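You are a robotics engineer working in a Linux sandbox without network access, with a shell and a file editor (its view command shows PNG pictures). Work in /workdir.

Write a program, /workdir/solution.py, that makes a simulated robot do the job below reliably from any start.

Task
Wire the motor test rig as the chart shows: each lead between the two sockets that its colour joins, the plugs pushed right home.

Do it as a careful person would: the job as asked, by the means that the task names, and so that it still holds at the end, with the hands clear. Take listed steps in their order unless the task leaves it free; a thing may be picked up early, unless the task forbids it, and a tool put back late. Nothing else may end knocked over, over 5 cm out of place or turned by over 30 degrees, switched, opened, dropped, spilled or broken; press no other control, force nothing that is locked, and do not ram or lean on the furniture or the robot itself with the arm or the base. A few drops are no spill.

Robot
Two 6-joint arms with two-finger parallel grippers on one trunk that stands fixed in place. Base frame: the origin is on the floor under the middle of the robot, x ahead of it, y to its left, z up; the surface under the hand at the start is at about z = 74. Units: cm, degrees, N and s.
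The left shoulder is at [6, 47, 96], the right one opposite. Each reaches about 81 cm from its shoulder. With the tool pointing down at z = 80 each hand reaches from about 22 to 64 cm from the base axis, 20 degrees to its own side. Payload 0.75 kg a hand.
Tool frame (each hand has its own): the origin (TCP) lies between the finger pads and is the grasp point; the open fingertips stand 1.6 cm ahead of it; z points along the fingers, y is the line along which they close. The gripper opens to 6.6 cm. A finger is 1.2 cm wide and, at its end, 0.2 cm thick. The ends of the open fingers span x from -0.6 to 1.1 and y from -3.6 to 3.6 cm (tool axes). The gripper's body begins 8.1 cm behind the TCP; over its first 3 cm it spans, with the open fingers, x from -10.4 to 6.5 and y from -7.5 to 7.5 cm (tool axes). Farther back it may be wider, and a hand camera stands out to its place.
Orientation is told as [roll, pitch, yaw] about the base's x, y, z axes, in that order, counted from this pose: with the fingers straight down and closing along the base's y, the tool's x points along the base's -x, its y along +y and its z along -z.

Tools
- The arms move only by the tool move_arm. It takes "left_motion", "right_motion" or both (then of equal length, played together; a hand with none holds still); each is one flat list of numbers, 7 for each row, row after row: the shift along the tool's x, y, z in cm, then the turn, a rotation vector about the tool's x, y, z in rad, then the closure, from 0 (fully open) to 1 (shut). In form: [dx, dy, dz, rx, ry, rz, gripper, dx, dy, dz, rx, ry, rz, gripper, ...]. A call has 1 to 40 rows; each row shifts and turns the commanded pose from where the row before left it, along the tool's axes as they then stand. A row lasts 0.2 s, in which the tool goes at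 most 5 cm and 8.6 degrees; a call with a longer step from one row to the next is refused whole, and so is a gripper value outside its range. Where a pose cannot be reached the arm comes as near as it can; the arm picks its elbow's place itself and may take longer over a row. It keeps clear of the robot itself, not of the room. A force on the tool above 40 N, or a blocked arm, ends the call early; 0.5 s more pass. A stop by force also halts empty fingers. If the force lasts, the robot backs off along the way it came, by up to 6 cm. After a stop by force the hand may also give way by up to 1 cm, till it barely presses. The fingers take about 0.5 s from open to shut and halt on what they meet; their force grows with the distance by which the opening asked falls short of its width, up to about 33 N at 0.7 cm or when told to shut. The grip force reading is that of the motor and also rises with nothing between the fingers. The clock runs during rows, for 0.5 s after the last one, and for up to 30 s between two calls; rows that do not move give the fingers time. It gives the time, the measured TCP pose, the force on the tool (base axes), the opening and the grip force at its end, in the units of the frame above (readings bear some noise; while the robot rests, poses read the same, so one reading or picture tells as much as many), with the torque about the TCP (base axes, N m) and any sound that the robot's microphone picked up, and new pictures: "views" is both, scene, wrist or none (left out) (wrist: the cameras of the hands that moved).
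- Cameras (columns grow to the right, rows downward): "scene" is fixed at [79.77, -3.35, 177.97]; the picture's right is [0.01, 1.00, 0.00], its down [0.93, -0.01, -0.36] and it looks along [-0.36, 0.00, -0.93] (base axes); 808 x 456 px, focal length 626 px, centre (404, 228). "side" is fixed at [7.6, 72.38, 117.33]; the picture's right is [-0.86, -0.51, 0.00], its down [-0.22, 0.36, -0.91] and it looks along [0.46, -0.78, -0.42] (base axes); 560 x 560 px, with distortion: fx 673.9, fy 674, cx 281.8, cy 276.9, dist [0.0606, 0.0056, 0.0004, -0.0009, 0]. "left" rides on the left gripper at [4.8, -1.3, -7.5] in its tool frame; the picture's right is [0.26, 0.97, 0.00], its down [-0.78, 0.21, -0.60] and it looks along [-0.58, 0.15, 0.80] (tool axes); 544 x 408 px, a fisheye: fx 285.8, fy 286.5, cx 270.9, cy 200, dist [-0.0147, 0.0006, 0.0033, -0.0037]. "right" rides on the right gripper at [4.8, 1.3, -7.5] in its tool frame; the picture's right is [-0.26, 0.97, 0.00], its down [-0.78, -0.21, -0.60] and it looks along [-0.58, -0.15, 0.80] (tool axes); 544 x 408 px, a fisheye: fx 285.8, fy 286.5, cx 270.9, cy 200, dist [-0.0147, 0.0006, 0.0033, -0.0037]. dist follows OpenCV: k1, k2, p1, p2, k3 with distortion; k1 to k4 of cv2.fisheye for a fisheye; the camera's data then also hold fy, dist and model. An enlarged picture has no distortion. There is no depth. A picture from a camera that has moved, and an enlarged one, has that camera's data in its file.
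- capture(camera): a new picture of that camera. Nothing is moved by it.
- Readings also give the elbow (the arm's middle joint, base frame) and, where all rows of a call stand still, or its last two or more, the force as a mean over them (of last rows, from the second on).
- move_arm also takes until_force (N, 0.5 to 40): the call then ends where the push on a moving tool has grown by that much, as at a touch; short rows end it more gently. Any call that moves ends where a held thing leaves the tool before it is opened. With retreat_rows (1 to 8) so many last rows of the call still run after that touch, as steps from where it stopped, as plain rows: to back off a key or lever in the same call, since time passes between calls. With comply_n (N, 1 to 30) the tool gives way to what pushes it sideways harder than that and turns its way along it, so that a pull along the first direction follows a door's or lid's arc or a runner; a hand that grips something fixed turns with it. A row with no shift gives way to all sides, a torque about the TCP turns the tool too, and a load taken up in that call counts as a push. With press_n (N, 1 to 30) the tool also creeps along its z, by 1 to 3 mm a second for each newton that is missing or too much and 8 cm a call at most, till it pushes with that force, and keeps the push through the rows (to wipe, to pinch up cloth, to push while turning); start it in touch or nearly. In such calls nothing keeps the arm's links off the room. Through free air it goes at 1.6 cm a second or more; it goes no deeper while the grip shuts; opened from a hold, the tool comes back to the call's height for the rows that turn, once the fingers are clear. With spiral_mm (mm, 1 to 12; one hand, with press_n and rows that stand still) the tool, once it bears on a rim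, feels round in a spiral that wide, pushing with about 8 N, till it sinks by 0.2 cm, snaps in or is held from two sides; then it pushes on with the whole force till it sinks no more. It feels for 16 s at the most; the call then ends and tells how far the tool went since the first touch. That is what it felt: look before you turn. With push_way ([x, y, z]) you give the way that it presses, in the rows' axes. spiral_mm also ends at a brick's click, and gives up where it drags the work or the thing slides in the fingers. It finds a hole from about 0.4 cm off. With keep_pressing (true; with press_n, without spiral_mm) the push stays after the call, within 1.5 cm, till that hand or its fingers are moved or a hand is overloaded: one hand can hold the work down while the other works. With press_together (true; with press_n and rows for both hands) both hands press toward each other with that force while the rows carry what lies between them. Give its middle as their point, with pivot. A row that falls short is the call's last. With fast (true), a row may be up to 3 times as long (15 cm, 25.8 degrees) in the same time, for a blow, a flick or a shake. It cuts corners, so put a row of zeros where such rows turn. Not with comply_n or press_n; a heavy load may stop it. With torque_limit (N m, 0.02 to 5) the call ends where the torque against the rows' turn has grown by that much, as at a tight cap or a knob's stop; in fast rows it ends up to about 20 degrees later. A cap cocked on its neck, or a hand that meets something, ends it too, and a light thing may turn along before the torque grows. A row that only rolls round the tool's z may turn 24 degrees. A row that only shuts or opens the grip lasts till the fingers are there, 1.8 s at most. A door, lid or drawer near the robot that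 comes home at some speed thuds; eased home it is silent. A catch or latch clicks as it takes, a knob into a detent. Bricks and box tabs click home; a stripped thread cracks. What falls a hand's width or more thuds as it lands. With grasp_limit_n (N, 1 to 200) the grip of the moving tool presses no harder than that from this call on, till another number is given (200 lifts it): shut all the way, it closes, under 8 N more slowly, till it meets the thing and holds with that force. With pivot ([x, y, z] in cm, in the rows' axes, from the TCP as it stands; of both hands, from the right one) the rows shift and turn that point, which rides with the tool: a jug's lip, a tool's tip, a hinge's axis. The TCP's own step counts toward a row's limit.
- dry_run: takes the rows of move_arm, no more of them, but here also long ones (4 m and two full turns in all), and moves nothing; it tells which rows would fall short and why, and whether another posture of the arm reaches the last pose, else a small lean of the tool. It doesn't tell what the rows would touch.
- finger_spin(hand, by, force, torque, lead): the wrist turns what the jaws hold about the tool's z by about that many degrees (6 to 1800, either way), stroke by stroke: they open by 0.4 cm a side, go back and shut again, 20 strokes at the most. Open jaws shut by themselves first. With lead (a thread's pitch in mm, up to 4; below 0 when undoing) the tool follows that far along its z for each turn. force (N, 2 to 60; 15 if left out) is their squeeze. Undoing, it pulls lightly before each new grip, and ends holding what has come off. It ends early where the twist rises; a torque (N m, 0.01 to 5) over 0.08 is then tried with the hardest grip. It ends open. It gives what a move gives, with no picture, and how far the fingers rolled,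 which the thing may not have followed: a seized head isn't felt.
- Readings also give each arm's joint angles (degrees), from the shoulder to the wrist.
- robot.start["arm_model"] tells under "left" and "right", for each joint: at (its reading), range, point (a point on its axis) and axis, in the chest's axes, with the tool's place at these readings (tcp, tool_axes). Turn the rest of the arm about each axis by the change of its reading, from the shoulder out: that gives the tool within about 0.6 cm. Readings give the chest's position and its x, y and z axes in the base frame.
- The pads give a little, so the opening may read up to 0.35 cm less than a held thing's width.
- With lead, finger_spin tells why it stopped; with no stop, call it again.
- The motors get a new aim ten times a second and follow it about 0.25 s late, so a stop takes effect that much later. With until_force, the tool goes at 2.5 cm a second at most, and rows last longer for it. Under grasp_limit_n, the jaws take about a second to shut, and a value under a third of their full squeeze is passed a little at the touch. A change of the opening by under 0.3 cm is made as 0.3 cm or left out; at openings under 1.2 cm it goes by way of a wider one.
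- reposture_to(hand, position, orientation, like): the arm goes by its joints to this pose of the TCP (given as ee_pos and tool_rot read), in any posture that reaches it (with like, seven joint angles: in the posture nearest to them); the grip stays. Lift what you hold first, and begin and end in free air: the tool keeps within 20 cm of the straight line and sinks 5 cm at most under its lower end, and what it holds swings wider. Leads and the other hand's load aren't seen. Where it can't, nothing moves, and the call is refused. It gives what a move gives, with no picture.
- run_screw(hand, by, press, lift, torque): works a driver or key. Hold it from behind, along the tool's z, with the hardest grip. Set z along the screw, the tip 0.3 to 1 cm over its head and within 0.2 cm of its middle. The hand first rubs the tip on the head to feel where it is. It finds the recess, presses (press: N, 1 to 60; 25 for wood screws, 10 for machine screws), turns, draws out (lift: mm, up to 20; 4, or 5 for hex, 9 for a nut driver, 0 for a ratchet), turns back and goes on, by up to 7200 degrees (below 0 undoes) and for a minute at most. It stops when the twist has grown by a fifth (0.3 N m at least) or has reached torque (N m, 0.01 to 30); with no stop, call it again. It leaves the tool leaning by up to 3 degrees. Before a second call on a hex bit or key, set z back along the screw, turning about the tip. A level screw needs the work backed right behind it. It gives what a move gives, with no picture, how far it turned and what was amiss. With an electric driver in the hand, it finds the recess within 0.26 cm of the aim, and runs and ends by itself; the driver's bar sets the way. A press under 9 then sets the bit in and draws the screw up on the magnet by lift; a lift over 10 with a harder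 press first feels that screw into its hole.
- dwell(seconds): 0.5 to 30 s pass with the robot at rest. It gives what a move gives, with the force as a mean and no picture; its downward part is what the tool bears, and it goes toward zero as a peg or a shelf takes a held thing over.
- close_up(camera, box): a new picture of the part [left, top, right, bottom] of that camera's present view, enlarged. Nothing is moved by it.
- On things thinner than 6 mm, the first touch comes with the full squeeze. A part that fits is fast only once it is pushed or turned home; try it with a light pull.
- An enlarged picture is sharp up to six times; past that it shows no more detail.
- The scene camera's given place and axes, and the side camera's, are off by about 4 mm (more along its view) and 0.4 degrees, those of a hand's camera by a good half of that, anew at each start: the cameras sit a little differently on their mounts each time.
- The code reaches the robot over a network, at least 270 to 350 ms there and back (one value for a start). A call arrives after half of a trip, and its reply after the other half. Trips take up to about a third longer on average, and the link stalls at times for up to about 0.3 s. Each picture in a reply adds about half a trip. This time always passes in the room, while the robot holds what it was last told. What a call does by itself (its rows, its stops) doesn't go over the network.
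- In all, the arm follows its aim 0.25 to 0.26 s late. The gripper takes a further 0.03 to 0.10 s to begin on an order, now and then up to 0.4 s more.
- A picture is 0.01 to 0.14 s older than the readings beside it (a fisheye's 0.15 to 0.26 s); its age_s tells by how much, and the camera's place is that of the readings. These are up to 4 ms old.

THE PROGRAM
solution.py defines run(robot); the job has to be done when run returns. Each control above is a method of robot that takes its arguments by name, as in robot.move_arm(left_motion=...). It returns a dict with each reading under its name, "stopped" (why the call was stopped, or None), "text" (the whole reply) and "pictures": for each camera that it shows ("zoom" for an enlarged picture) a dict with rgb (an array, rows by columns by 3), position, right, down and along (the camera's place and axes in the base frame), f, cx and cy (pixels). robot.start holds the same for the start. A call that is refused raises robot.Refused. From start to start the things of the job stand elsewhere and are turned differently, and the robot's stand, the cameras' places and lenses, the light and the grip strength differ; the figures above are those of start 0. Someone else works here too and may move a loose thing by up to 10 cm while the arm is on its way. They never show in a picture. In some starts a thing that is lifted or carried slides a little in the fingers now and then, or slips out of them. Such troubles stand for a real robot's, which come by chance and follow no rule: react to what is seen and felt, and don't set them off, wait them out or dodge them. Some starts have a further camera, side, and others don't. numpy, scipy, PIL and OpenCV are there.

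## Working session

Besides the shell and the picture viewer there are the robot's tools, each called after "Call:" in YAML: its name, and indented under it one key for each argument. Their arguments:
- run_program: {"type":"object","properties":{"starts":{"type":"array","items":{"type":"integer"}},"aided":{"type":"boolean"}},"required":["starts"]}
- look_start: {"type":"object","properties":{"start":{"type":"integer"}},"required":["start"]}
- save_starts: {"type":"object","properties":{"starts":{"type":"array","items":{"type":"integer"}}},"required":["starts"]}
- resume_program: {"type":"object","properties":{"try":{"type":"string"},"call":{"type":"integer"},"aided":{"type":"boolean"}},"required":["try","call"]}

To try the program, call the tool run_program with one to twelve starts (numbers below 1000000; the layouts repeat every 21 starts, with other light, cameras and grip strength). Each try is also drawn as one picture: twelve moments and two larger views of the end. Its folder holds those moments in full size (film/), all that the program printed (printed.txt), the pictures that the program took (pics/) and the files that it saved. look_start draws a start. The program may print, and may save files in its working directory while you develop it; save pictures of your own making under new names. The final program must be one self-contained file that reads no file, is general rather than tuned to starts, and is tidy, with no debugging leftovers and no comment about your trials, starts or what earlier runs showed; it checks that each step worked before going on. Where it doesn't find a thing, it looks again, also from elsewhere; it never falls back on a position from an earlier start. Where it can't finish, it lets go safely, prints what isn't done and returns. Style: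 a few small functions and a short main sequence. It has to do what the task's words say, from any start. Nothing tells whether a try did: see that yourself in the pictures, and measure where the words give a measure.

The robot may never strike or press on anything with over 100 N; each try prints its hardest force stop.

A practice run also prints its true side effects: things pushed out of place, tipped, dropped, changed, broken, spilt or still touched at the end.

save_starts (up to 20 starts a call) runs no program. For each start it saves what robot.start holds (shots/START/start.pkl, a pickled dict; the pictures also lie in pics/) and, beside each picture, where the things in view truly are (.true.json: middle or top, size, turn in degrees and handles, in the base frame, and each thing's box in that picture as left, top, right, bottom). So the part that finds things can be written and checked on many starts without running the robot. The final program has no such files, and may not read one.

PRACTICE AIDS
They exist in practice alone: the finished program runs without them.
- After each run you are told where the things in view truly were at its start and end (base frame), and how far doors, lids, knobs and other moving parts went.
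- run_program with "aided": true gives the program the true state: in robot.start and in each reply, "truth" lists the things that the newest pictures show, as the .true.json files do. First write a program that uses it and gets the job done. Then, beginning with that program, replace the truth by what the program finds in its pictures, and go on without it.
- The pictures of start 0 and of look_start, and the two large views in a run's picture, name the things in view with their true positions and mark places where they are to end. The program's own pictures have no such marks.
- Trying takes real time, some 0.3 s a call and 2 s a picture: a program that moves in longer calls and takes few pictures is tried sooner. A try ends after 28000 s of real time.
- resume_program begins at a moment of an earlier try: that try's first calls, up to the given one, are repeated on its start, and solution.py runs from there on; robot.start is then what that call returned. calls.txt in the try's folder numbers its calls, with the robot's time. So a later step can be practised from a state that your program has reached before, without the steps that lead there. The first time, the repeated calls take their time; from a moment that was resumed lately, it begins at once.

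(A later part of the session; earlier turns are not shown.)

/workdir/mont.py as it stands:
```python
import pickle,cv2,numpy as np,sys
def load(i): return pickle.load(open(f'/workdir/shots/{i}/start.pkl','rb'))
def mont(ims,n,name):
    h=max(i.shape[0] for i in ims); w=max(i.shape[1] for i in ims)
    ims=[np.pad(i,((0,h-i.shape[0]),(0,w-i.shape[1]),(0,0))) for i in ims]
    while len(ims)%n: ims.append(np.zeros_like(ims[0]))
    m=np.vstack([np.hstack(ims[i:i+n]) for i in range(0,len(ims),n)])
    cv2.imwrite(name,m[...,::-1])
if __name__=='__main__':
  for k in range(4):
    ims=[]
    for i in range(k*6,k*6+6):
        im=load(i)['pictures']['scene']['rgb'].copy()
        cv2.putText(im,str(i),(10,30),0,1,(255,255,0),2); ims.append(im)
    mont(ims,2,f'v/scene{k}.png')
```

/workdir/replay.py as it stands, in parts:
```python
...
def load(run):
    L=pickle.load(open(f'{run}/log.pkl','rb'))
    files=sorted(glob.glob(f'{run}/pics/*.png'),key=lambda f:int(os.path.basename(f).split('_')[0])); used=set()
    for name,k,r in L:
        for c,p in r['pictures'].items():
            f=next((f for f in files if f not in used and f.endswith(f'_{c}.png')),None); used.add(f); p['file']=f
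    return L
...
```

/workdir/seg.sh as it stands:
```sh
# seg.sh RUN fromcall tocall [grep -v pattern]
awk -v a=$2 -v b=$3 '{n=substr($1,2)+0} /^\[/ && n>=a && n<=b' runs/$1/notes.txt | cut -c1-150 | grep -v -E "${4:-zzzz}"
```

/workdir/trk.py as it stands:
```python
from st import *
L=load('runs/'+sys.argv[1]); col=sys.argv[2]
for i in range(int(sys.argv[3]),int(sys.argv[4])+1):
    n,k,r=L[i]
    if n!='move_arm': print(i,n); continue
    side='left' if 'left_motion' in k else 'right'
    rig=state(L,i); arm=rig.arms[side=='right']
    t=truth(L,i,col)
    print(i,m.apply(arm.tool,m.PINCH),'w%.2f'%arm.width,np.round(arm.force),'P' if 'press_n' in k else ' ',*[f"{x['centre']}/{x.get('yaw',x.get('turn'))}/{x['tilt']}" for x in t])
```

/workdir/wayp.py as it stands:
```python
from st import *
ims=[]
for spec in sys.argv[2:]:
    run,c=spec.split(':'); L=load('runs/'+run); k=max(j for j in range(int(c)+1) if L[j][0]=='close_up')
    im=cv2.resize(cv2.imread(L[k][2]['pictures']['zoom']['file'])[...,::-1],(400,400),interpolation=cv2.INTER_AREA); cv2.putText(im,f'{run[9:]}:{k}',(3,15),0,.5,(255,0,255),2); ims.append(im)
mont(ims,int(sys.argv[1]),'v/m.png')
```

Call:
run_program:
  starts: [42,44,45,47,48,49,50,52,53,54,56,59]
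  aided: true

```text
start 42: the program ran to its end; ended at 1404 s after 771 calls; force stops 0; side effects: none; picture: runs/035_start42/film.png
truly, at the start (base frame, cm): red lead middle [46.6, 34.0, 74.2]; red plug middle [35.5, 32.4, 74.6], turned -71.0 degrees; red plug middle [36.9, 28.4, 74.6], turned -71.0 degrees; yellow lead middle [51.6, 23.9, 74.2]; yellow plug middle [40.3, 23.7, 74.6], turned -78.0 degrees; yellow plug middle [41.2, 19.5, 74.6], turned -78.0 degrees; green lead middle [50.5, 15.7, 74.2]; green plug middle [40.0, 11.9, 74.6], turned -59.0 degrees; green plug middle [42.2, 8.3, 74.6], turned -59.0 degrees; blue lead middle [43.0, -27.3, 74.2]; blue plug middle [31.6, -27.7, 74.6], turned -55.0 degrees; blue plug middle [33.9, -31.1, 74.6], turned -55.0 degrees; black lead middle [68.2, -35.3, 74.2]; black plug middle [57.9, -39.7, 74.6], turned -56.0 degrees; black plug middle [60.2, -43.2, 74.6], turned -56.0 degrees
truly, at the end (base frame, cm): red lead middle [51.2, 0.5, 82.1]; red plug middle [44.6, 0.0, 79.3], turned 103.0 degrees; red plug middle [54.0, 1.8, 79.3], turned -155.0 degrees; yellow lead middle [53.0, -7.3, 81.4]; yellow plug middle [54.0, -15.0, 79.3], turned -145.0 degrees; yellow plug middle [44.6, -4.4, 79.3], turned -167.0 degrees; green lead middle [50.7, -4.8, 82.8]; green plug middle [44.6, -12.6, 79.3], turned -176.0 degrees; green plug middle [54.0, -7.4, 79.3], turned -70.0 degrees; blue lead middle [50.9, -16.3, 81.9]; blue plug middle [44.6, -16.6, 79.3], turned -156.0 degrees; blue plug middle [54.0, -19.2, 79.3], turned -30.0 degrees; black lead middle [57.6, -12.1, 83.3]; black plug middle [54.0, -22.8, 79.3], turned -23.0 degrees; black plug middle [54.0, -2.2, 79.3], turned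 33.0 degrees
All five leads are plugged in as the chart shows.

start 44: the program ran to its end; ended at 1414 s after 806 calls; force stops 0; side effects: none; picture: runs/035_start44/film.png
truly, at the start (base frame, cm): red lead middle [53.3, 24.9, 74.4]; red plug middle [45.0, 32.6, 74.6], turned -122.0 degrees; red plug middle [42.8, 29.1, 74.6], turned -119.0 degrees; yellow lead middle [54.8, 18.0, 74.4]; yellow plug middle [44.1, 20.9, 74.6], turned -93.0 degrees; yellow plug middle [43.5, 16.8, 74.6], turned -94.0 degrees; green lead middle [60.2, 11.4, 74.2]; green plug middle [49.2, 13.8, 74.6], turned -91.0 degrees; green plug middle [49.1, 9.6, 74.6], turned -91.0 degrees; blue lead middle [62.4, -31.4, 74.2]; blue plug middle [53.1, -31.2, 74.6], turned -54.0 degrees; blue plug middle [55.6, -34.6, 74.6], turned -54.0 degrees; black lead middle [49.4, -36.0, 74.2]; black plug middle [41.6, -28.0, 74.6], turned -125.0 degrees; black plug middle [39.2, -31.4, 74.6], turned -125.0 degrees
truly, at the end (base frame, cm): red lead middle [51.1, -1.1, 82.5]; red plug middle [44.6, 0.0, 79.3], turned 125.0 degrees; red plug middle [54.0, 1.8, 79.3], turned -170.0 degrees; yellow lead middle [53.2, -7.4, 81.4]; yellow plug middle [54.0, -15.0, 79.3], turned -145.0 degrees; yellow plug middle [44.6, -4.4, 79.3], turned -180.0 degrees; green lead middle [48.5, -5.0, 83.5]; green plug middle [44.6, -12.6, 79.3], turned -167.0 degrees; green plug middle [54.0, -7.4, 79.3], turned -126.0 degrees; blue lead middle [50.4, -22.5, 82.6]; blue plug middle [54.0, -19.2, 79.3], turned -33.0 degrees; blue plug middle [44.6, -16.6, 79.3], turned -113.0 degrees; black lead middle [53.7, -13.8, 81.0]; black plug middle [54.0, -22.8, 79.3], turned -32.0 degrees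; black plug middle [54.0, -2.2, 79.3], turned 77.0 degrees
All five leads are plugged in as the chart shows.

start 45: the program ran to its end; ended at 1635 s after 909 calls; force stops 0; side effects: none; picture: runs/035_start45/film.png
truly, at the start (base frame, cm): red lead middle [61.9, 30.9, 74.2]; red plug middle [52.1, 35.9, 74.6], turned -111.0 degrees; red plug middle [50.5, 32.0, 74.6], turned -104.0 degrees; yellow lead middle [45.7, 22.4, 74.2]; yellow plug middle [35.1, 17.9, 74.6], turned -56.0 degrees; yellow plug middle [37.7, 14.7, 74.6], turned -56.0 degrees; green lead middle [54.1, 24.1, 74.3]; green plug middle [43.2, 22.2, 74.6], turned -67.0 degrees; green plug middle [44.5, 18.0, 74.6], turned -68.0 degrees; blue lead middle [61.4, -27.0, 74.2]; blue plug middle [52.5, -24.9, 74.6], turned -77.0 degrees; blue plug middle [53.4, -29.0, 74.6], turned -77.0 degrees; black lead middle [56.5, -46.5, 74.2]; black plug middle [48.6, -38.6, 74.6], turned -124.0 degrees; black plug middle [46.2, -42.1, 74.6], turned -124.0 degrees
truly, at the end (base frame, cm): red lead middle [51.0, 5.7, 81.9]; red plug middle [44.6, 5.0, 79.3], turned 90.0 degrees; red plug middle [54.0, 6.8, 79.3], turned -167.0 degrees; yellow lead middle [48.8, -3.1, 80.4]; yellow plug middle [54.0, -10.0, 79.3], turned -153.0 degrees; yellow plug middle [44.6, 0.6, 79.3], turned -98.0 degrees; green lead middle [47.7, -2.5, 82.9]; green plug middle [44.6, -7.6, 79.3], turned -31.0 degrees; green plug middle [54.0, -2.4, 79.3], turned -123.0 degrees; blue lead middle [47.3, -16.5, 85.3]; blue plug middle [54.0, -14.2, 79.3], turned -28.0 degrees; blue plug middle [44.6, -11.6, 79.3], turned -143.0 degrees; black lead middle [57.5, -6.8, 83.3]; black plug middle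 [54.0, -17.8, 79.3], turned -30.0 degrees; black plug middle [54.0, 2.8, 79.3], turned 70.0 degrees
All five leads are plugged in as the chart shows.

start 47: the program ran to its end; ended at 1399 s after 785 calls; force stops 1, the hardest at 40 N; side effects: none; picture: runs/035_start47/film.png
truly, at the start (base frame, cm): red lead middle [48.1, 29.7, 74.2]; red plug middle [38.2, 35.0, 74.6], turned -107.0 degrees; red plug middle [36.9, 31.0, 74.6], turned -107.0 degrees; yellow lead middle [48.2, 15.2, 74.3]; yellow plug middle [37.6, 18.0, 74.6], turned -101.0 degrees; yellow plug middle [36.8, 13.8, 74.6], turned -101.0 degrees; green lead middle [55.6, 21.5, 74.2]; green plug middle [44.5, 19.8, 74.6], turned -71.0 degrees; green plug middle [45.9, 15.9, 74.6], turned -71.0 degrees; blue lead middle [48.6, -28.8, 74.2]; blue plug middle [38.1, -24.9, 74.6], turned -100.0 degrees; blue plug middle [37.4, -29.1, 74.6], turned -100.0 degrees; black lead middle [56.7, -38.4, 74.2]; black plug middle [46.6, -33.6, 74.6], turned -104.0 degrees; black plug middle [45.5, -37.7, 74.6], turned -104.0 degrees
truly, at the end (base frame, cm): red lead middle [52.6, 8.1, 80.1]; red plug middle [44.6, 5.0, 79.3], turned 138.0 degrees; red plug middle [54.0, 6.8, 79.3], turned -168.0 degrees; yellow lead middle [47.0, -6.8, 81.8]; yellow plug middle [54.0, -10.0, 79.3], turned -107.0 degrees; yellow plug middle [44.6, 0.6, 79.3], turned -176.0 degrees; green lead middle [47.9, -0.3, 82.4]; green plug middle [44.6, -7.6, 79.3], turned -164.0 degrees; green plug middle [54.0, -2.4, 79.3], turned -156.0 degrees; blue lead middle [52.3, -16.7, 80.5]; blue plug middle [54.0, -14.2, 79.3], turned -90.0 degrees; blue plug middle [44.6, -11.6, 79.3], turned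 -6.0 degrees; black lead middle [57.3, -7.1, 84.6]; black plug middle [54.0, -17.8, 79.3], turned -31.0 degrees; black plug middle [54.0, 2.8, 79.3], turned 69.0 degrees
All five leads are plugged in as the chart shows.

start 48: the program ran to its end; ended at 1549 s after 850 calls; force stops 0; side effects: none; picture: runs/035_start48/film.png
truly, at the start (base frame, cm): red lead middle [47.1, 15.8, 74.2]; red plug middle [37.6, 21.9, 74.6], turned -112.0 degrees; red plug middle [36.1, 18.0, 74.6], turned -112.0 degrees; yellow lead middle [67.5, 27.7, 74.3]; yellow plug middle [58.9, 29.0, 74.6], turned -114.0 degrees; yellow plug middle [57.2, 25.1, 74.6], turned -114.0 degrees; green lead middle [61.4, 19.0, 74.2]; green plug middle [50.1, 18.8, 74.6], turned -78.0 degrees; green plug middle [51.0, 14.7, 74.6], turned -78.0 degrees; blue lead middle [40.6, -19.7, 74.2]; blue plug middle [32.5, -13.6, 74.6], turned -68.0 degrees; blue plug middle [34.1, -17.5, 74.6], turned -68.0 degrees; black lead middle [55.8, -36.7, 74.2]; black plug middle [44.7, -34.8, 74.6], turned -89.0 degrees; black plug middle [44.8, -39.0, 74.6], turned -89.0 degrees
truly, at the end (base frame, cm): red lead middle [50.8, 5.1, 82.1]; red plug middle [44.6, 5.0, 79.3], turned 67.0 degrees; red plug middle [54.0, 6.8, 79.3], turned -168.0 degrees; yellow lead middle [48.7, -1.4, 81.7]; yellow plug middle [54.0, -10.0, 79.3], turned -154.0 degrees; yellow plug middle [44.6, 0.6, 79.3], turned -97.0 degrees; green lead middle [51.7, -0.4, 82.0]; green plug middle [44.6, -7.6, 79.2], turned -119.0 degrees; green plug middle [54.0, -2.4, 79.3], turned -114.0 degrees; blue lead middle [50.1, -16.1, 82.3]; blue plug middle [44.6, -11.6, 79.3], turned -104.0 degrees; blue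 plug middle [54.0, -14.2, 79.3], turned -89.0 degrees; black lead middle [57.6, -7.0, 83.4]; black plug middle [54.0, -17.8, 79.3], turned -21.0 degrees; black plug middle [54.0, 2.8, 79.3], turned 70.0 degrees
All five leads are plugged in as the chart shows.

start 49: the program ran to its end; ended at 1447 s after 786 calls; force stops 0; side effects: none; picture: runs/035_start49/film.png
truly, at the start (base frame, cm): red lead middle [52.5, 36.7, 74.2]; red plug middle [41.3, 38.2, 74.6], turned -87.0 degrees; red plug middle [41.5, 34.0, 74.6], turned -87.0 degrees; yellow lead middle [66.4, 24.1, 74.2]; yellow plug middle [55.2, 24.9, 74.6], turned -83.0 degrees; yellow plug middle [55.7, 20.7, 74.6], turned -83.0 degrees; green lead middle [58.2, 17.6, 74.2]; green plug middle [47.1, 19.8, 74.6], turned -85.0 degrees; green plug middle [47.4, 15.6, 74.6], turned -85.0 degrees; blue lead middle [51.3, -27.4, 74.2]; blue plug middle [40.9, -23.2, 74.6], turned -101.0 degrees; blue plug middle [40.1, -27.4, 74.6], turned -101.0 degrees; black lead middle [50.3, -36.2, 74.2]; black plug middle [39.4, -33.4, 74.6], turned -94.0 degrees; black plug middle [39.1, -37.6, 74.6], turned -94.0 degrees
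truly, at the end (base frame, cm): red lead middle [51.1, 5.1, 81.9]; red plug middle [44.6, 5.0, 79.3], turned 91.0 degrees; red plug middle [54.0, 6.8, 79.3], turned -169.0 degrees; yellow lead middle [46.8, -2.8, 80.9]; yellow plug middle [54.0, -10.0, 79.3], turned 2.0 degrees; yellow plug middle [44.6, 0.6, 79.3], turned -176.0 degrees; green lead middle [50.0, 0.1, 82.4]; green plug middle [44.6, -7.6, 79.3], turned -156.0 degrees; green plug middle [54.0, -2.4, 79.3], turned -114.0 degrees; blue lead middle [52.3, -16.7, 80.5]; blue plug middle [54.0, -14.2, 79.3], turned -90.0 degrees; blue plug middle [44.6, -11.6, 79.3], turned -11.0 degrees; black lead middle [57.4, -7.2, 84.2]; black plug middle [54.0, -17.8, 79.3], turned -31.0 degrees; black plug middle [54.0, 2.8, 79.3], turned 68.0 degrees
All five leads are plugged in as the chart shows.

start 50: the program ran to its end; ended at 1405 s after 778 calls; force stops 0; side effects: none; picture: runs/035_start50/film.png
truly, at the start (base frame, cm): red lead middle [47.2, 37.2, 74.2]; red plug middle [36.7, 33.3, 74.6], turned -59.0 degrees; red plug middle [38.8, 29.7, 74.6], turned -59.0 degrees; yellow lead middle [63.0, 27.8, 74.2]; yellow plug middle [52.5, 31.7, 74.6], turned -100.0 degrees; yellow plug middle [51.8, 27.5, 74.6], turned -100.0 degrees; green lead middle [60.5, 21.7, 74.2]; green plug middle [49.6, 24.2, 74.6], turned -92.0 degrees; green plug middle [49.4, 20.0, 74.6], turned -92.0 degrees; blue lead middle [49.8, -23.4, 74.2]; blue plug middle [39.1, -20.0, 74.6], turned -97.0 degrees; blue plug middle [38.6, -24.2, 74.6], turned -97.0 degrees; black lead middle [63.8, -39.7, 74.2]; black plug middle [55.2, -32.6, 74.6], turned -119.0 degrees; black plug middle [53.2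, -36.3, 74.6], turned -119.0 degrees
truly, at the end (base frame, cm): red lead middle [51.2, 11.4, 81.9]; red plug middle [44.6, 10.0, 79.2], turned 90.0 degrees; red plug middle [54.0, 11.8, 79.3], turned -158.0 degrees; yellow lead middle [47.8, -4.0, 84.0]; yellow plug middle [54.0, -5.0, 79.3], turned -166.0 degrees; yellow plug middle [44.6, 5.6, 79.3], turned -180.0 degrees; green lead middle [46.1, -2.0, 81.7]; green plug middle [44.6, -2.6, 79.3], turned 115.0 degrees; green plug middle [54.0, 2.6, 79.3], turned -90.0 degrees; blue lead middle [52.3, -11.5, 80.4]; blue plug middle [54.0, -9.2, 79.3], turned -80.0 degrees; blue plug middle [44.6, -6.6, 79.3], turned 29.0 degrees; black lead middle [50.2, -4.4, 83.5]; black plug middle [54.0, -12.8, 79.3], turned -80.0 degrees; black plug middle [54.0, 7.8, 79.3], turned 148.0 degrees
All five leads are plugged in as the chart shows.

start 52: the program ran to its end; ended at 1428 s after 796 calls; force stops 0; side effects: none; picture: runs/035_start52/film.png
truly, at the start (base frame, cm): red lead middle [50.1, 39.5, 74.2]; red plug middle [41.4, 46.6, 74.6], turned -119.0 degrees; red plug middle [39.4, 42.9, 74.6], turned -119.0 degrees; yellow lead middle [45.0, 26.2, 74.2]; yellow plug middle [36.8, 23.2, 74.6], turned -94.0 degrees; yellow plug middle [36.5, 19.1, 74.6], turned -94.0 degrees; green lead middle [60.4, 26.4, 74.2]; green plug middle [50.4, 28.6, 74.6], turned -87.0 degrees; green plug middle [50.6, 24.4, 74.6], turned -87.0 degrees; blue lead middle [58.7, -22.1, 74.2]; blue plug middle [48.9, -16.7, 74.6], turned -108.0 degrees; blue plug middle [47.6, -20.7, 74.6], turned -108.0 degrees; black lead middle [63.6, -35.3, 74.2]; black plug middle [54.2, -29.1, 74.6], turned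 -113.0 degrees; black plug middle [52.6, -33.0, 74.6], turned -113.0 degrees
truly, at the end (base frame, cm): red lead middle [49.1, 13.7, 81.4]; red plug middle [44.6, 15.0, 79.3], turned -51.0 degrees; red plug middle [54.0, 16.8, 79.3], turned -177.0 degrees; yellow lead middle [50.9, 8.1, 81.0]; yellow plug middle [44.6, 10.6, 79.3], turned -80.0 degrees; yellow plug middle [54.0, 0.0, 79.3], turned -115.0 degrees; green lead middle [53.1, 9.2, 82.5]; green plug middle [44.6, 2.4, 79.3], turned -144.0 degrees; green plug middle [54.0, 7.6, 79.3], turned -86.0 degrees; blue lead middle [51.7, -6.8, 80.9]; blue plug middle [54.0, -4.2, 79.3], turned -80.0 degrees; blue plug middle [44.6, -1.6, 79.3], turned 11.0 degrees; black lead middle [51.1, 0.9, 81.0]; black plug middle [54.0, -7.8, 79.3], turned -21.0 degrees; black plug middle [54.0, 12.8, 79.3], turned -165.0 degrees
All five leads are plugged in as the chart shows.

start 53: the program ran to its end; ended at 1688 s after 921 calls; force stops 0; side effects: none; picture: runs/035_start53/film.png
truly, at the start (base frame, cm): red lead middle [65.7, 32.2, 74.2]; red plug middle [56.4, 38.6, 74.6], turned -114.0 degrees; red plug middle [54.7, 34.7, 74.6], turned -114.0 degrees; yellow lead middle [62.4, 18.4, 74.2]; yellow plug middle [54.0, 26.0, 74.6], turned -121.0 degrees; yellow plug middle [51.8, 22.4, 74.6], turned -121.0 degrees; green lead middle [46.0, 11.9, 74.9]; green plug middle [35.3, 15.0, 74.6], turned -92.0 degrees; green plug middle [35.2, 10.8, 74.6], turned -92.0 degrees; blue lead middle [63.7, -27.5, 74.2]; blue plug middle [54.7, -25.0, 74.6], turned -94.0 degrees; blue plug middle [54.4, -29.2, 74.6], turned -94.0 degrees; black lead middle [53.8, -32.5, 74.2]; black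 plug middle [42.5, -33.0, 74.6], turned -53.0 degrees; black plug middle [45.0, -36.3, 74.6], turned -53.0 degrees; wiring chart middle [78.8, -14.6, 87.3], turned -95.0 degrees
truly, at the end (base frame, cm): red lead middle [52.2, 7.6, 80.2]; red plug middle [44.6, 5.0, 79.3], turned 135.0 degrees; red plug middle [54.0, 6.8, 79.3], turned -168.0 degrees; yellow lead middle [49.5, -2.4, 81.1]; yellow plug middle [54.0, -10.0, 79.3], turned -87.0 degrees; yellow plug middle [44.6, 0.6, 79.3], turned -178.0 degrees; green lead middle [47.9, -0.5, 83.8]; green plug middle [54.0, -2.4, 79.3], turned -67.0 degrees; green plug middle [44.6, -7.6, 79.3], turned 26.0 degrees; blue lead middle [53.5, -15.7, 81.5]; blue plug middle [54.0, -14.2, 79.3], turned -31.0 degrees; blue plug middle [44.6, -11.6, 79.3], turned -54.0 degrees; black lead middle [57.4, -6.7, 84.4]; black plug middle [54.0, -17.8, 79.3], turned -31.0 degrees; black plug middle [54.0, 2.8, 79.3], turned 3.0 degrees
All five leads are plugged in as the chart shows.

start 54: the program ran to its end; ended at 1671 s after 902 calls; force stops 0; side effects: none; picture: runs/035_start54/film.png
truly, at the start (base frame, cm): red lead middle [43.5, 34.0, 74.2]; red plug middle [32.9, 30.2, 74.6], turned -60.0 degrees; red plug middle [35.0, 26.6, 74.6], turned -60.0 degrees; yellow lead middle [46.8, 16.3, 74.2]; yellow plug middle [36.4, 19.4, 74.6], turned -104.0 degrees; yellow plug middle [35.3, 15.4, 74.6], turned -104.0 degrees; green lead middle [56.6, 12.0, 74.2]; green plug middle [45.5, 13.2, 74.6], turned -85.0 degrees; green plug middle [45.8, 9.0, 74.6], turned -85.0 degrees; blue lead middle [45.0, -27.6, 74.2]; blue plug middle [34.5, -22.9, 74.6], turned -88.0 degrees; blue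 plug middle [34.7, -27.1, 74.6], turned -88.0 degrees; black lead middle [53.5, -48.7, 74.2]; black plug middle [44.9, -41.5, 74.6], turned -119.0 degrees; black plug middle [42.8, -45.1, 74.6], turned -119.0 degrees
truly, at the end (base frame, cm): red lead middle [51.6, 5.6, 80.2]; red plug middle [54.0, 1.8, 79.3], turned -167.0 degrees; red plug middle [44.6, 0.0, 79.3], turned -178.0 degrees; yellow lead middle [53.1, -7.1, 81.0]; yellow plug middle [54.0, -15.0, 79.3], turned -140.0 degrees; yellow plug middle [44.6, -4.4, 79.3], turned -112.0 degrees; green lead middle [51.7, -7.7, 83.2]; green plug middle [44.6, -12.6, 79.3], turned 92.0 degrees; green plug middle [54.0, -7.4, 79.3], turned -124.0 degrees; blue lead middle [50.4, -21.0, 80.2]; blue plug middle [44.6, -16.6, 79.2], turned -110.0 degrees; blue plug middle [54.0, -19.2, 79.3], turned -33.0 degrees; black lead middle [57.6, -11.9, 83.6]; black plug middle [54.0, -22.8, 79.3], turned -32.0 degrees; black plug middle [54.0, -2.2, 79.3], turned 79.0 degrees
All five leads are plugged in as the chart shows.

start 56: the program ran to its end; ended at 1418 s after 751 calls; force stops 0; side effects: none; picture: runs/035_start56/film.png
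truly, at the start (base frame, cm): red lead middle [46.4, 30.8, 74.2]; red plug middle [35.3, 33.0, 74.6], turned -90.0 degrees; red plug middle [35.3, 28.8, 74.6], turned -90.0 degrees; yellow lead middle [66.6, 24.4, 74.2]; yellow plug middle [55.3, 24.7, 74.6], turned -81.0 degrees; yellow plug middle [56.0, 20.5, 74.6], turned -81.0 degrees; green lead middle [41.2, 6.8, 75.9]; green plug middle [34.0, 6.7, 74.6], turned -112.0 degrees; green plug middle [32.5, 2.8, 74.6], turned -112.0 degrees; blue lead middle [47.0, -31.0, 74.2]; blue plug middle [37.4, -25.3, 74.6], turned -110.0 degrees; blue plug middle [35.9, -29.3, 74.6], turned -110.0 degrees; black lead middle [66.5, -36.1, 74.2]; black plug middle [55.3, -37.0, 74.6], turned -74.0 degrees; black plug middle [56.5, -41.1, 74.6], turned -74.0 degrees
truly, at the end (base frame, cm): red lead middle [52.0, 6.2, 82.1]; red plug middle [44.6, 5.0, 79.3], turned 112.0 degrees; red plug middle [54.0, 6.8, 79.3], turned -168.0 degrees; yellow lead middle [47.0, -2.9, 80.8]; yellow plug middle [54.0, -10.0, 79.3], turned 25.0 degrees; yellow plug middle [44.6, 0.6, 79.3], turned -98.0 degrees; green lead middle [49.5, -0.3, 83.0]; green plug middle [54.0, -2.4, 79.3], turned -123.0 degrees; green plug middle [44.6, -7.6, 79.3], turned -156.0 degrees; blue lead middle [52.0, -16.4, 80.6]; blue plug middle [54.0, -14.2, 79.3], turned -32.0 degrees; blue plug middle [44.6, -11.6, 79.3], turned 63.0 degrees; black lead middle [57.4, -7.0, 83.8]; black plug middle [54.0, -17.8, 79.3], turned -32.0 degrees; black plug middle [54.0, 2.8, 79.3], turned 68.0 degrees
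All five leads are plugged in as the chart shows.

start 59: the program ran to its end; ended at 1115 s after 603 calls; force stops 5, the hardest at 56 N; side effects: rig yellow lead is still touched; picture: runs/035_start59/film.png
truly, at the start (base frame, cm): red lead middle [46.6, 26.4, 74.2]; red plug middle [35.5, 24.4, 74.6], turned -69.0 degrees; red plug middle [37.0, 20.5, 74.6], turned -69.0 degrees; yellow lead middle [61.5, 29.6, 74.3]; yellow plug middle [50.4, 28.2, 74.6], turned -72.0 degrees; yellow plug middle [51.7, 24.2, 74.6], turned -72.0 degrees; green lead middle [56.8, 19.6, 74.2]; green plug middle [45.6, 19.8, 74.6], turned -80.0 degrees; green plug middle [46.3, 15.7, 74.6], turned -80.0 degrees; blue lead middle [44.1, -22.9, 74.2]; blue plug middle [33.8, -18.0, 74.6], turned -98.0 degrees; blue plug middle [33.2, -22.2, 74.6], turned -98.0 degrees; black lead middle [54.4, -31.9, 74.2]; black plug middle [43.2, -31.9, 74.6], turned -79.0 degrees; black plug middle [44.0, -36.0, 74.6], turned -79.0 degrees
truly, at the end (base frame, cm): red lead middle [46.3, 26.4, 74.2]; red plug middle [35.5, 24.4, 74.6], turned -69.0 degrees; red plug middle [36.6, 20.3, 74.6], turned -69.0 degrees; yellow lead middle [45.8, -8.0, 88.7]; yellow plug middle [53.8, -10.0, 79.6], turned 94.0 degrees; yellow plug middle [44.6, 0.4, 79.4], turned -100.0 degrees; green lead middle [54.0, -4.9, 79.3]; green plug middle [52.3, 13.0, 75.7], turned -158.0 degrees; green plug middle [46.7, -19.8, 76.2], turned -77.0 degrees; blue lead middle [51.6, -17.0, 79.9]; blue plug middle [54.0, -14.2, 79.3], turned -91.0 degrees; blue plug middle [44.6, -11.6, 79.3], turned -60.0 degrees; black lead middle [54.1, -9.6, 80.9]; black plug middle [54.0, -17.8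, 79.3], turned -30.0 degrees; black plug middle [54.0, 2.8, 79.3], turned 68.0 degrees; wiring chart middle [77.0, -6.5, 87.3], turned -92.0 degrees
The wiring isn't finished: stopped in row 4 (right hand): the force on the tool passed its limit at 40 N (the readings are from after the stop); the commanded pose is now the measured one
```

```bash
cd /workdir; python3 sm.py 035_start59; sh seg.sh 035_start59 470 610 "settle|bear|plugs|crossed" | cut -c1-135
```

```text
035_start59
   93 ok  SWITCH OUT   c0 i42Lt.v-!R----(79.3)
   186 ok  METER A      c0 i106Ll i132Rt.v--R!(79.3)
   260 ok  MOTOR +      c0 i199Rt.v--R--!(79.3)
   327 ok  SPEED WIPER  c0 i273Rt.v--R-!(79.3)
   392 ok  MOTOR -      c2.24 i340Rd.v-!R----(79.3)
   464 ok  SUPPLY -     c0 i405Rt.v--R-!(79.3)
  ...  c0 i477Ll i501Rt.v--T--.v--T?v--<595 nohole>#####
[471] cord METER COM 0 0
[477] inspect 1.15 [0.8 0.8 0.8] [46.26 15.72 74.35] [9.77 2.82] T[46.3, 15.7, 74.6]/90
[477] MOVE METER COM left (44.7,15.5,74.5)@9 [ 18.   0. -95.] 1.16 (34.5,0.3,74.5)@15 lay out
[481] near 1.11 0.71 [44.52 15.41 74.49] [-0.01 -0.02  0.16] [-0.89 -0.5   7.82]
[487] grip 1.09 [ 0.38 -0.02 -0.03] T[46.3, 15.6, 74.6]/90
[501] inspect 1.11 [0.88 0.77 0.79] [34.39  1.14 74.97] [7.18 7.65] T[34.5, 1.1, 74.9]/75
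[501] MOVE METER COM right (32.9,1.0,74.6)@8 [  -0.    0. -110.] 1.52 (36.4,-15.8,74.5)@105 turn
[506] near 1.08 0.76 [32.74  0.82 74.62] [ 0.03 -0.11  0.17] [ 0.98 -1.93  9.77]
[511] grip 1.06 [-0.62 -0.04  0.07] T[34.6, 1.1, 74.9]/75
[518] turned 1.14 [-0.05 -0.11  0.65] [-1.61  1.59  0.17] T[36.8, -14.5, 75.1]/103
[519] regrip 1.04 T[37.0, -14.9, 74.7]/86
[524] held 0.81 1.04 [ 0.05  0.   -0.3 ] [-0.15 -6.29  0.  ] T[36.5, -15.5, 78.4]/88
[524] seat METER COM 0.68 20.0
[526] held 0.71 1.04 [ 0.24 -0.01 -0.33] [ 2.82  1.17 -0.22] T[54.1, -2.3, 88.8]/28
[530] held 0.73 1.02 [ 0.45 -0.01 -0.44] [ 2.7   7.29 -0.13] T[54.9, -2.1, 80.6]/22
[530] way 0.63 [ 0.   -0.11  0.  ] [-0.31 -0.07  0.23] T[54.9, -2.1, 80.6]/22
[538] spiral [ 0.1   0.03 -0.54] [3.7 0.1 8.6] T[54.7, -2.3, 80.4]/18
[542] tilted -10.0 [ 0.36  0.17 -0.5 ] [-0.6 -0.7 10.2] T[54.5, -2.4, 80.5]/12
[547] held 0.83 1.02 [ 0.4  -0.02 -0.69] [ 2.96 14.91 -0.03] T[54.0, -2.4, 82.7]/12
[555] held 0.66 1.02 [ 0.52 -0.03 -0.91] [ 2.27 21.04  0.32] T[53.7, -1.7, 80.7]/17
[555] way 0.34 [-0.2  -0.74  0.  ] [0.36 0.08 0.08] T[53.7, -1.7, 80.7]/17
[563] spiral [ 0.5   0.01 -0.58] [-1.1  0.   9.5] T[54.4, -2.4, 80.4]/35
[567] tilted -10.0 [0.81 0.15 0.1 ] [-2.  -3.  12.8] T[54.3, -2.6, 81.1]/27
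[570] held 0.32 1.04 [ 0.41  0.06 -1.06] [ 3.44 22.87  0.16] T[54.2, -3.0, 83.5]/26
[578] held 0.33 1.04 [ 0.81 -0.02 -0.33] [ 5.02 23.7   0.01] T[53.6, -1.7, 79.8]/38
[578] way 0.17 [-16.55  -2.82   0.  ] [-16.09  -1.95   1.24] T[53.6, -1.7, 79.8]/38
[590] spiral [-0.95  0.74 -1.56] [0.7 0.3 0.3] T[53.3, -1.6, 79.5]/38
[594] held 0.41 1.04 [ 0.54 -0.16 -1.14] [ 3.04 21.46  0.24] T[53.3, -1.6, 79.4]/38
[595] SETBACK the pin didn't go in straight
[597] STOP stopped in row 23 (right hand): the force on the tool passed its limit at 56 N (the readin
[600] STOP stopped in row 3 (right hand): the force on the tool passed its limit at 48 N (the reading
[601] STOP stopped in row 4 (right hand): the force on the tool passed its limit at 40 N (the reading
[602] STOP stopped in row 4 (right hand): the force on the tool passed its limit at 40 N (the reading
[603] STOP stopped in row 4 (right hand): the force on the tool passed its limit at 40 N (the reading
```

View /workdir/runs/035_start59/film.png

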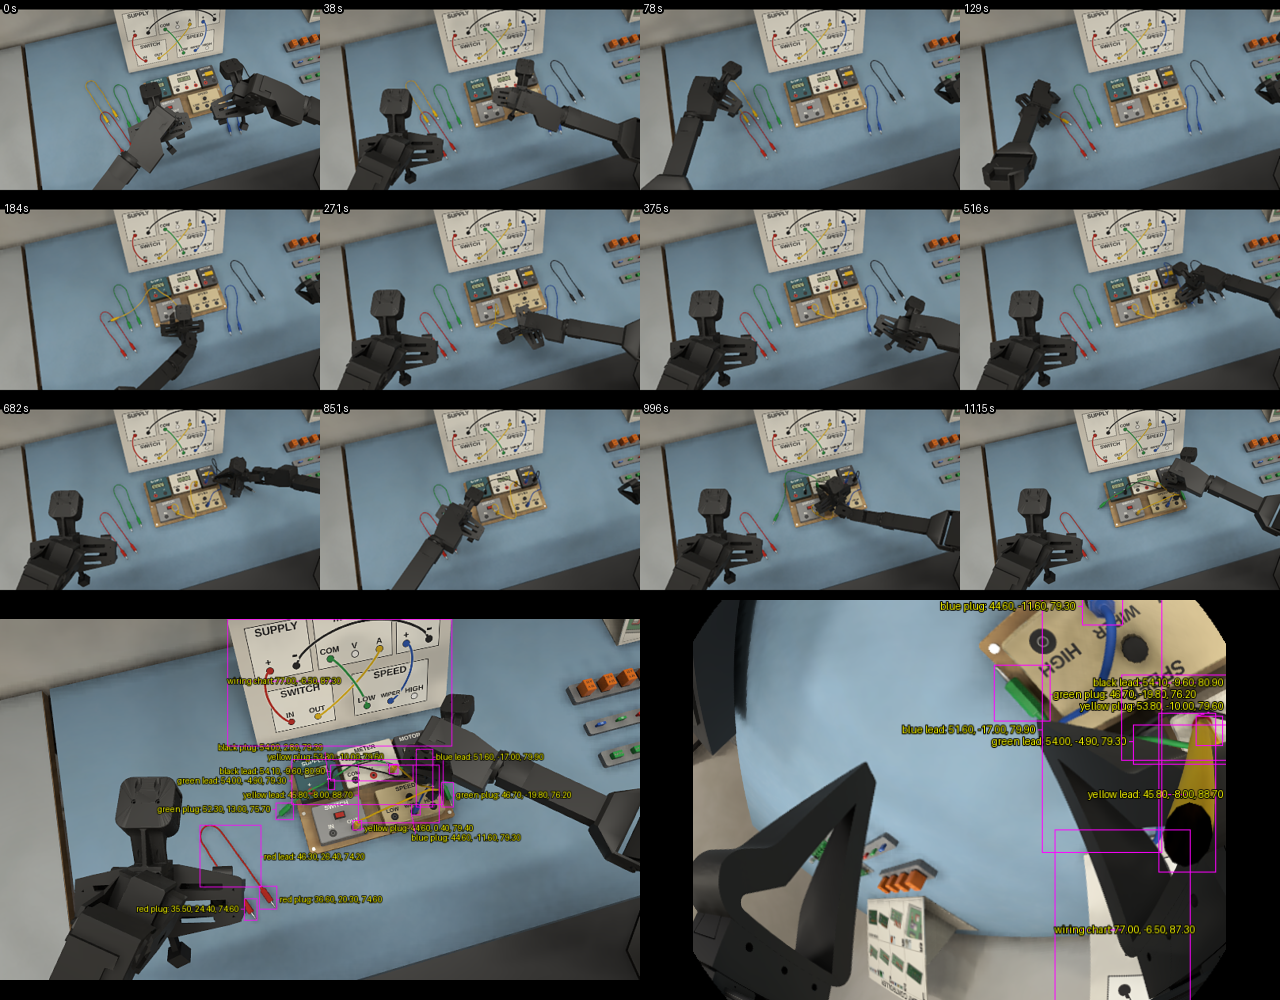

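```bash
cd /workdir && python3 wayp.py 3 035_start59:524 035_start59:526 035_start59:530 035_start59:555 035_start59:578 035_start59:594; python3 trk.py 035_start59 yellow 590 603; ls runs/035_start59/film; python3 - <<'EOF'
from st import *
L=load('runs/035_start59')
for i in (526,530,555,578,594,595,596,597,598,599,600,601,602,603):
    if L[i][0]!='move_arm': i-=1
    r=L[i][2]; print(i,len(L[i][1].get('right_motion',[]))//7,r['right_ee_pos'],r['right_tool_rot'],r['right_gripper_width'],[ (t['centre'],t['size']) for t in r['truth'] if t['name']=='yellow lead'])
print(L[597][2]['text'][:600]); print(L[601][2]['text'][:500])
EOF
```

```text
590 [52.65 -1.75 78.98] w1.04 [1. 0. 0.] P [54.0, -10.0, 79.3]/119.0/1 [44.6, 0.6, 79.3]/-97.0/0
591 [52.59 -1.75 78.85] w1.02 [ 1. -2. 14.]   [54.0, -10.0, 79.3]/119.0/1 [44.6, 0.6, 79.3]/-97.0/0
592 [52.6  -1.72 78.82] w1.02 [ 0.  1. 20.]   [54.0, -10.0, 79.3]/119.0/1 [44.6, 0.6, 79.3]/-97.0/0
593 [52.61 -1.76 78.94] w1.04 [-3. -2.  3.]   [54.0, -10.0, 79.3]/119.0/1 [44.6, 0.6, 79.3]/-97.0/0
594 close_up
595 [52.55 -2.15 81.41] w1.04 [ 5.  7. -8.]   [54.0, -10.0, 79.3]/119.0/1 [44.6, 0.6, 79.3]/-97.0/0
596 [52.37 -2.18 81.07] w1.04 [ 4.  4. -3.]   [54.0, -10.0, 79.3]/119.0/1 [44.6, 0.6, 79.3]/-97.0/0
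597 [ 44.95 -16.18  85.38] w1.02 [ 1. -2. -9.]   [53.7, -10.0, 79.5]/91.0/8 [44.6, 0.5, 79.3]/-98.0/4
598 [ 45.03 -16.14  85.22] w2.37 [ 7.  2. -7.]   [53.7, -10.0, 79.5]/91.0/7 [44.6, 0.5, 79.3]/-98.0/4
599 [ 45.26 -16.    87.35] w2.40 [ -0.  -5. -36.]   [53.7, -10.0, 79.5]/93.0/9 [44.5, 0.3, 79.3]/-98.0/8
600 [ 45.43 -16.62  86.97] w5.74 [  4.   4. -12.]   [53.7, -10.0, 79.5]/94.0/7 [44.6, 0.4, 79.4]/-99.0/7
601 [ 44.98 -17.43  86.63] w6.54 [-5. -5. -9.]   [53.8, -10.0, 79.5]/94.0/6 [44.6, 0.4, 79.4]/-99.0/5
602 [ 44.42 -18.06  86.32] w6.56 [-2. -2. -8.]   [53.8, -10.0, 79.6]/94.0/5 [44.6, 0.4, 79.4]/-99.0/5
603 [ 44.12 -18.43  86.77] w6.58 [-4. -4. -9.]   [53.8, -10.0, 79.6]/94.0/6 [44.6, 0.4, 79.4]/-100.0/6
00_0s.png
01_38s.png
02_78s.png
03_129s.png
04_184s.png
05_271s.png
06_375s.png
07_516s.png
08_682s.png
09_851s.png
10_996s.png
11_1115s.pngTraceback (most recent call last):
  File "<stdin>", line 5, in <module>
KeyError: 'size'
```

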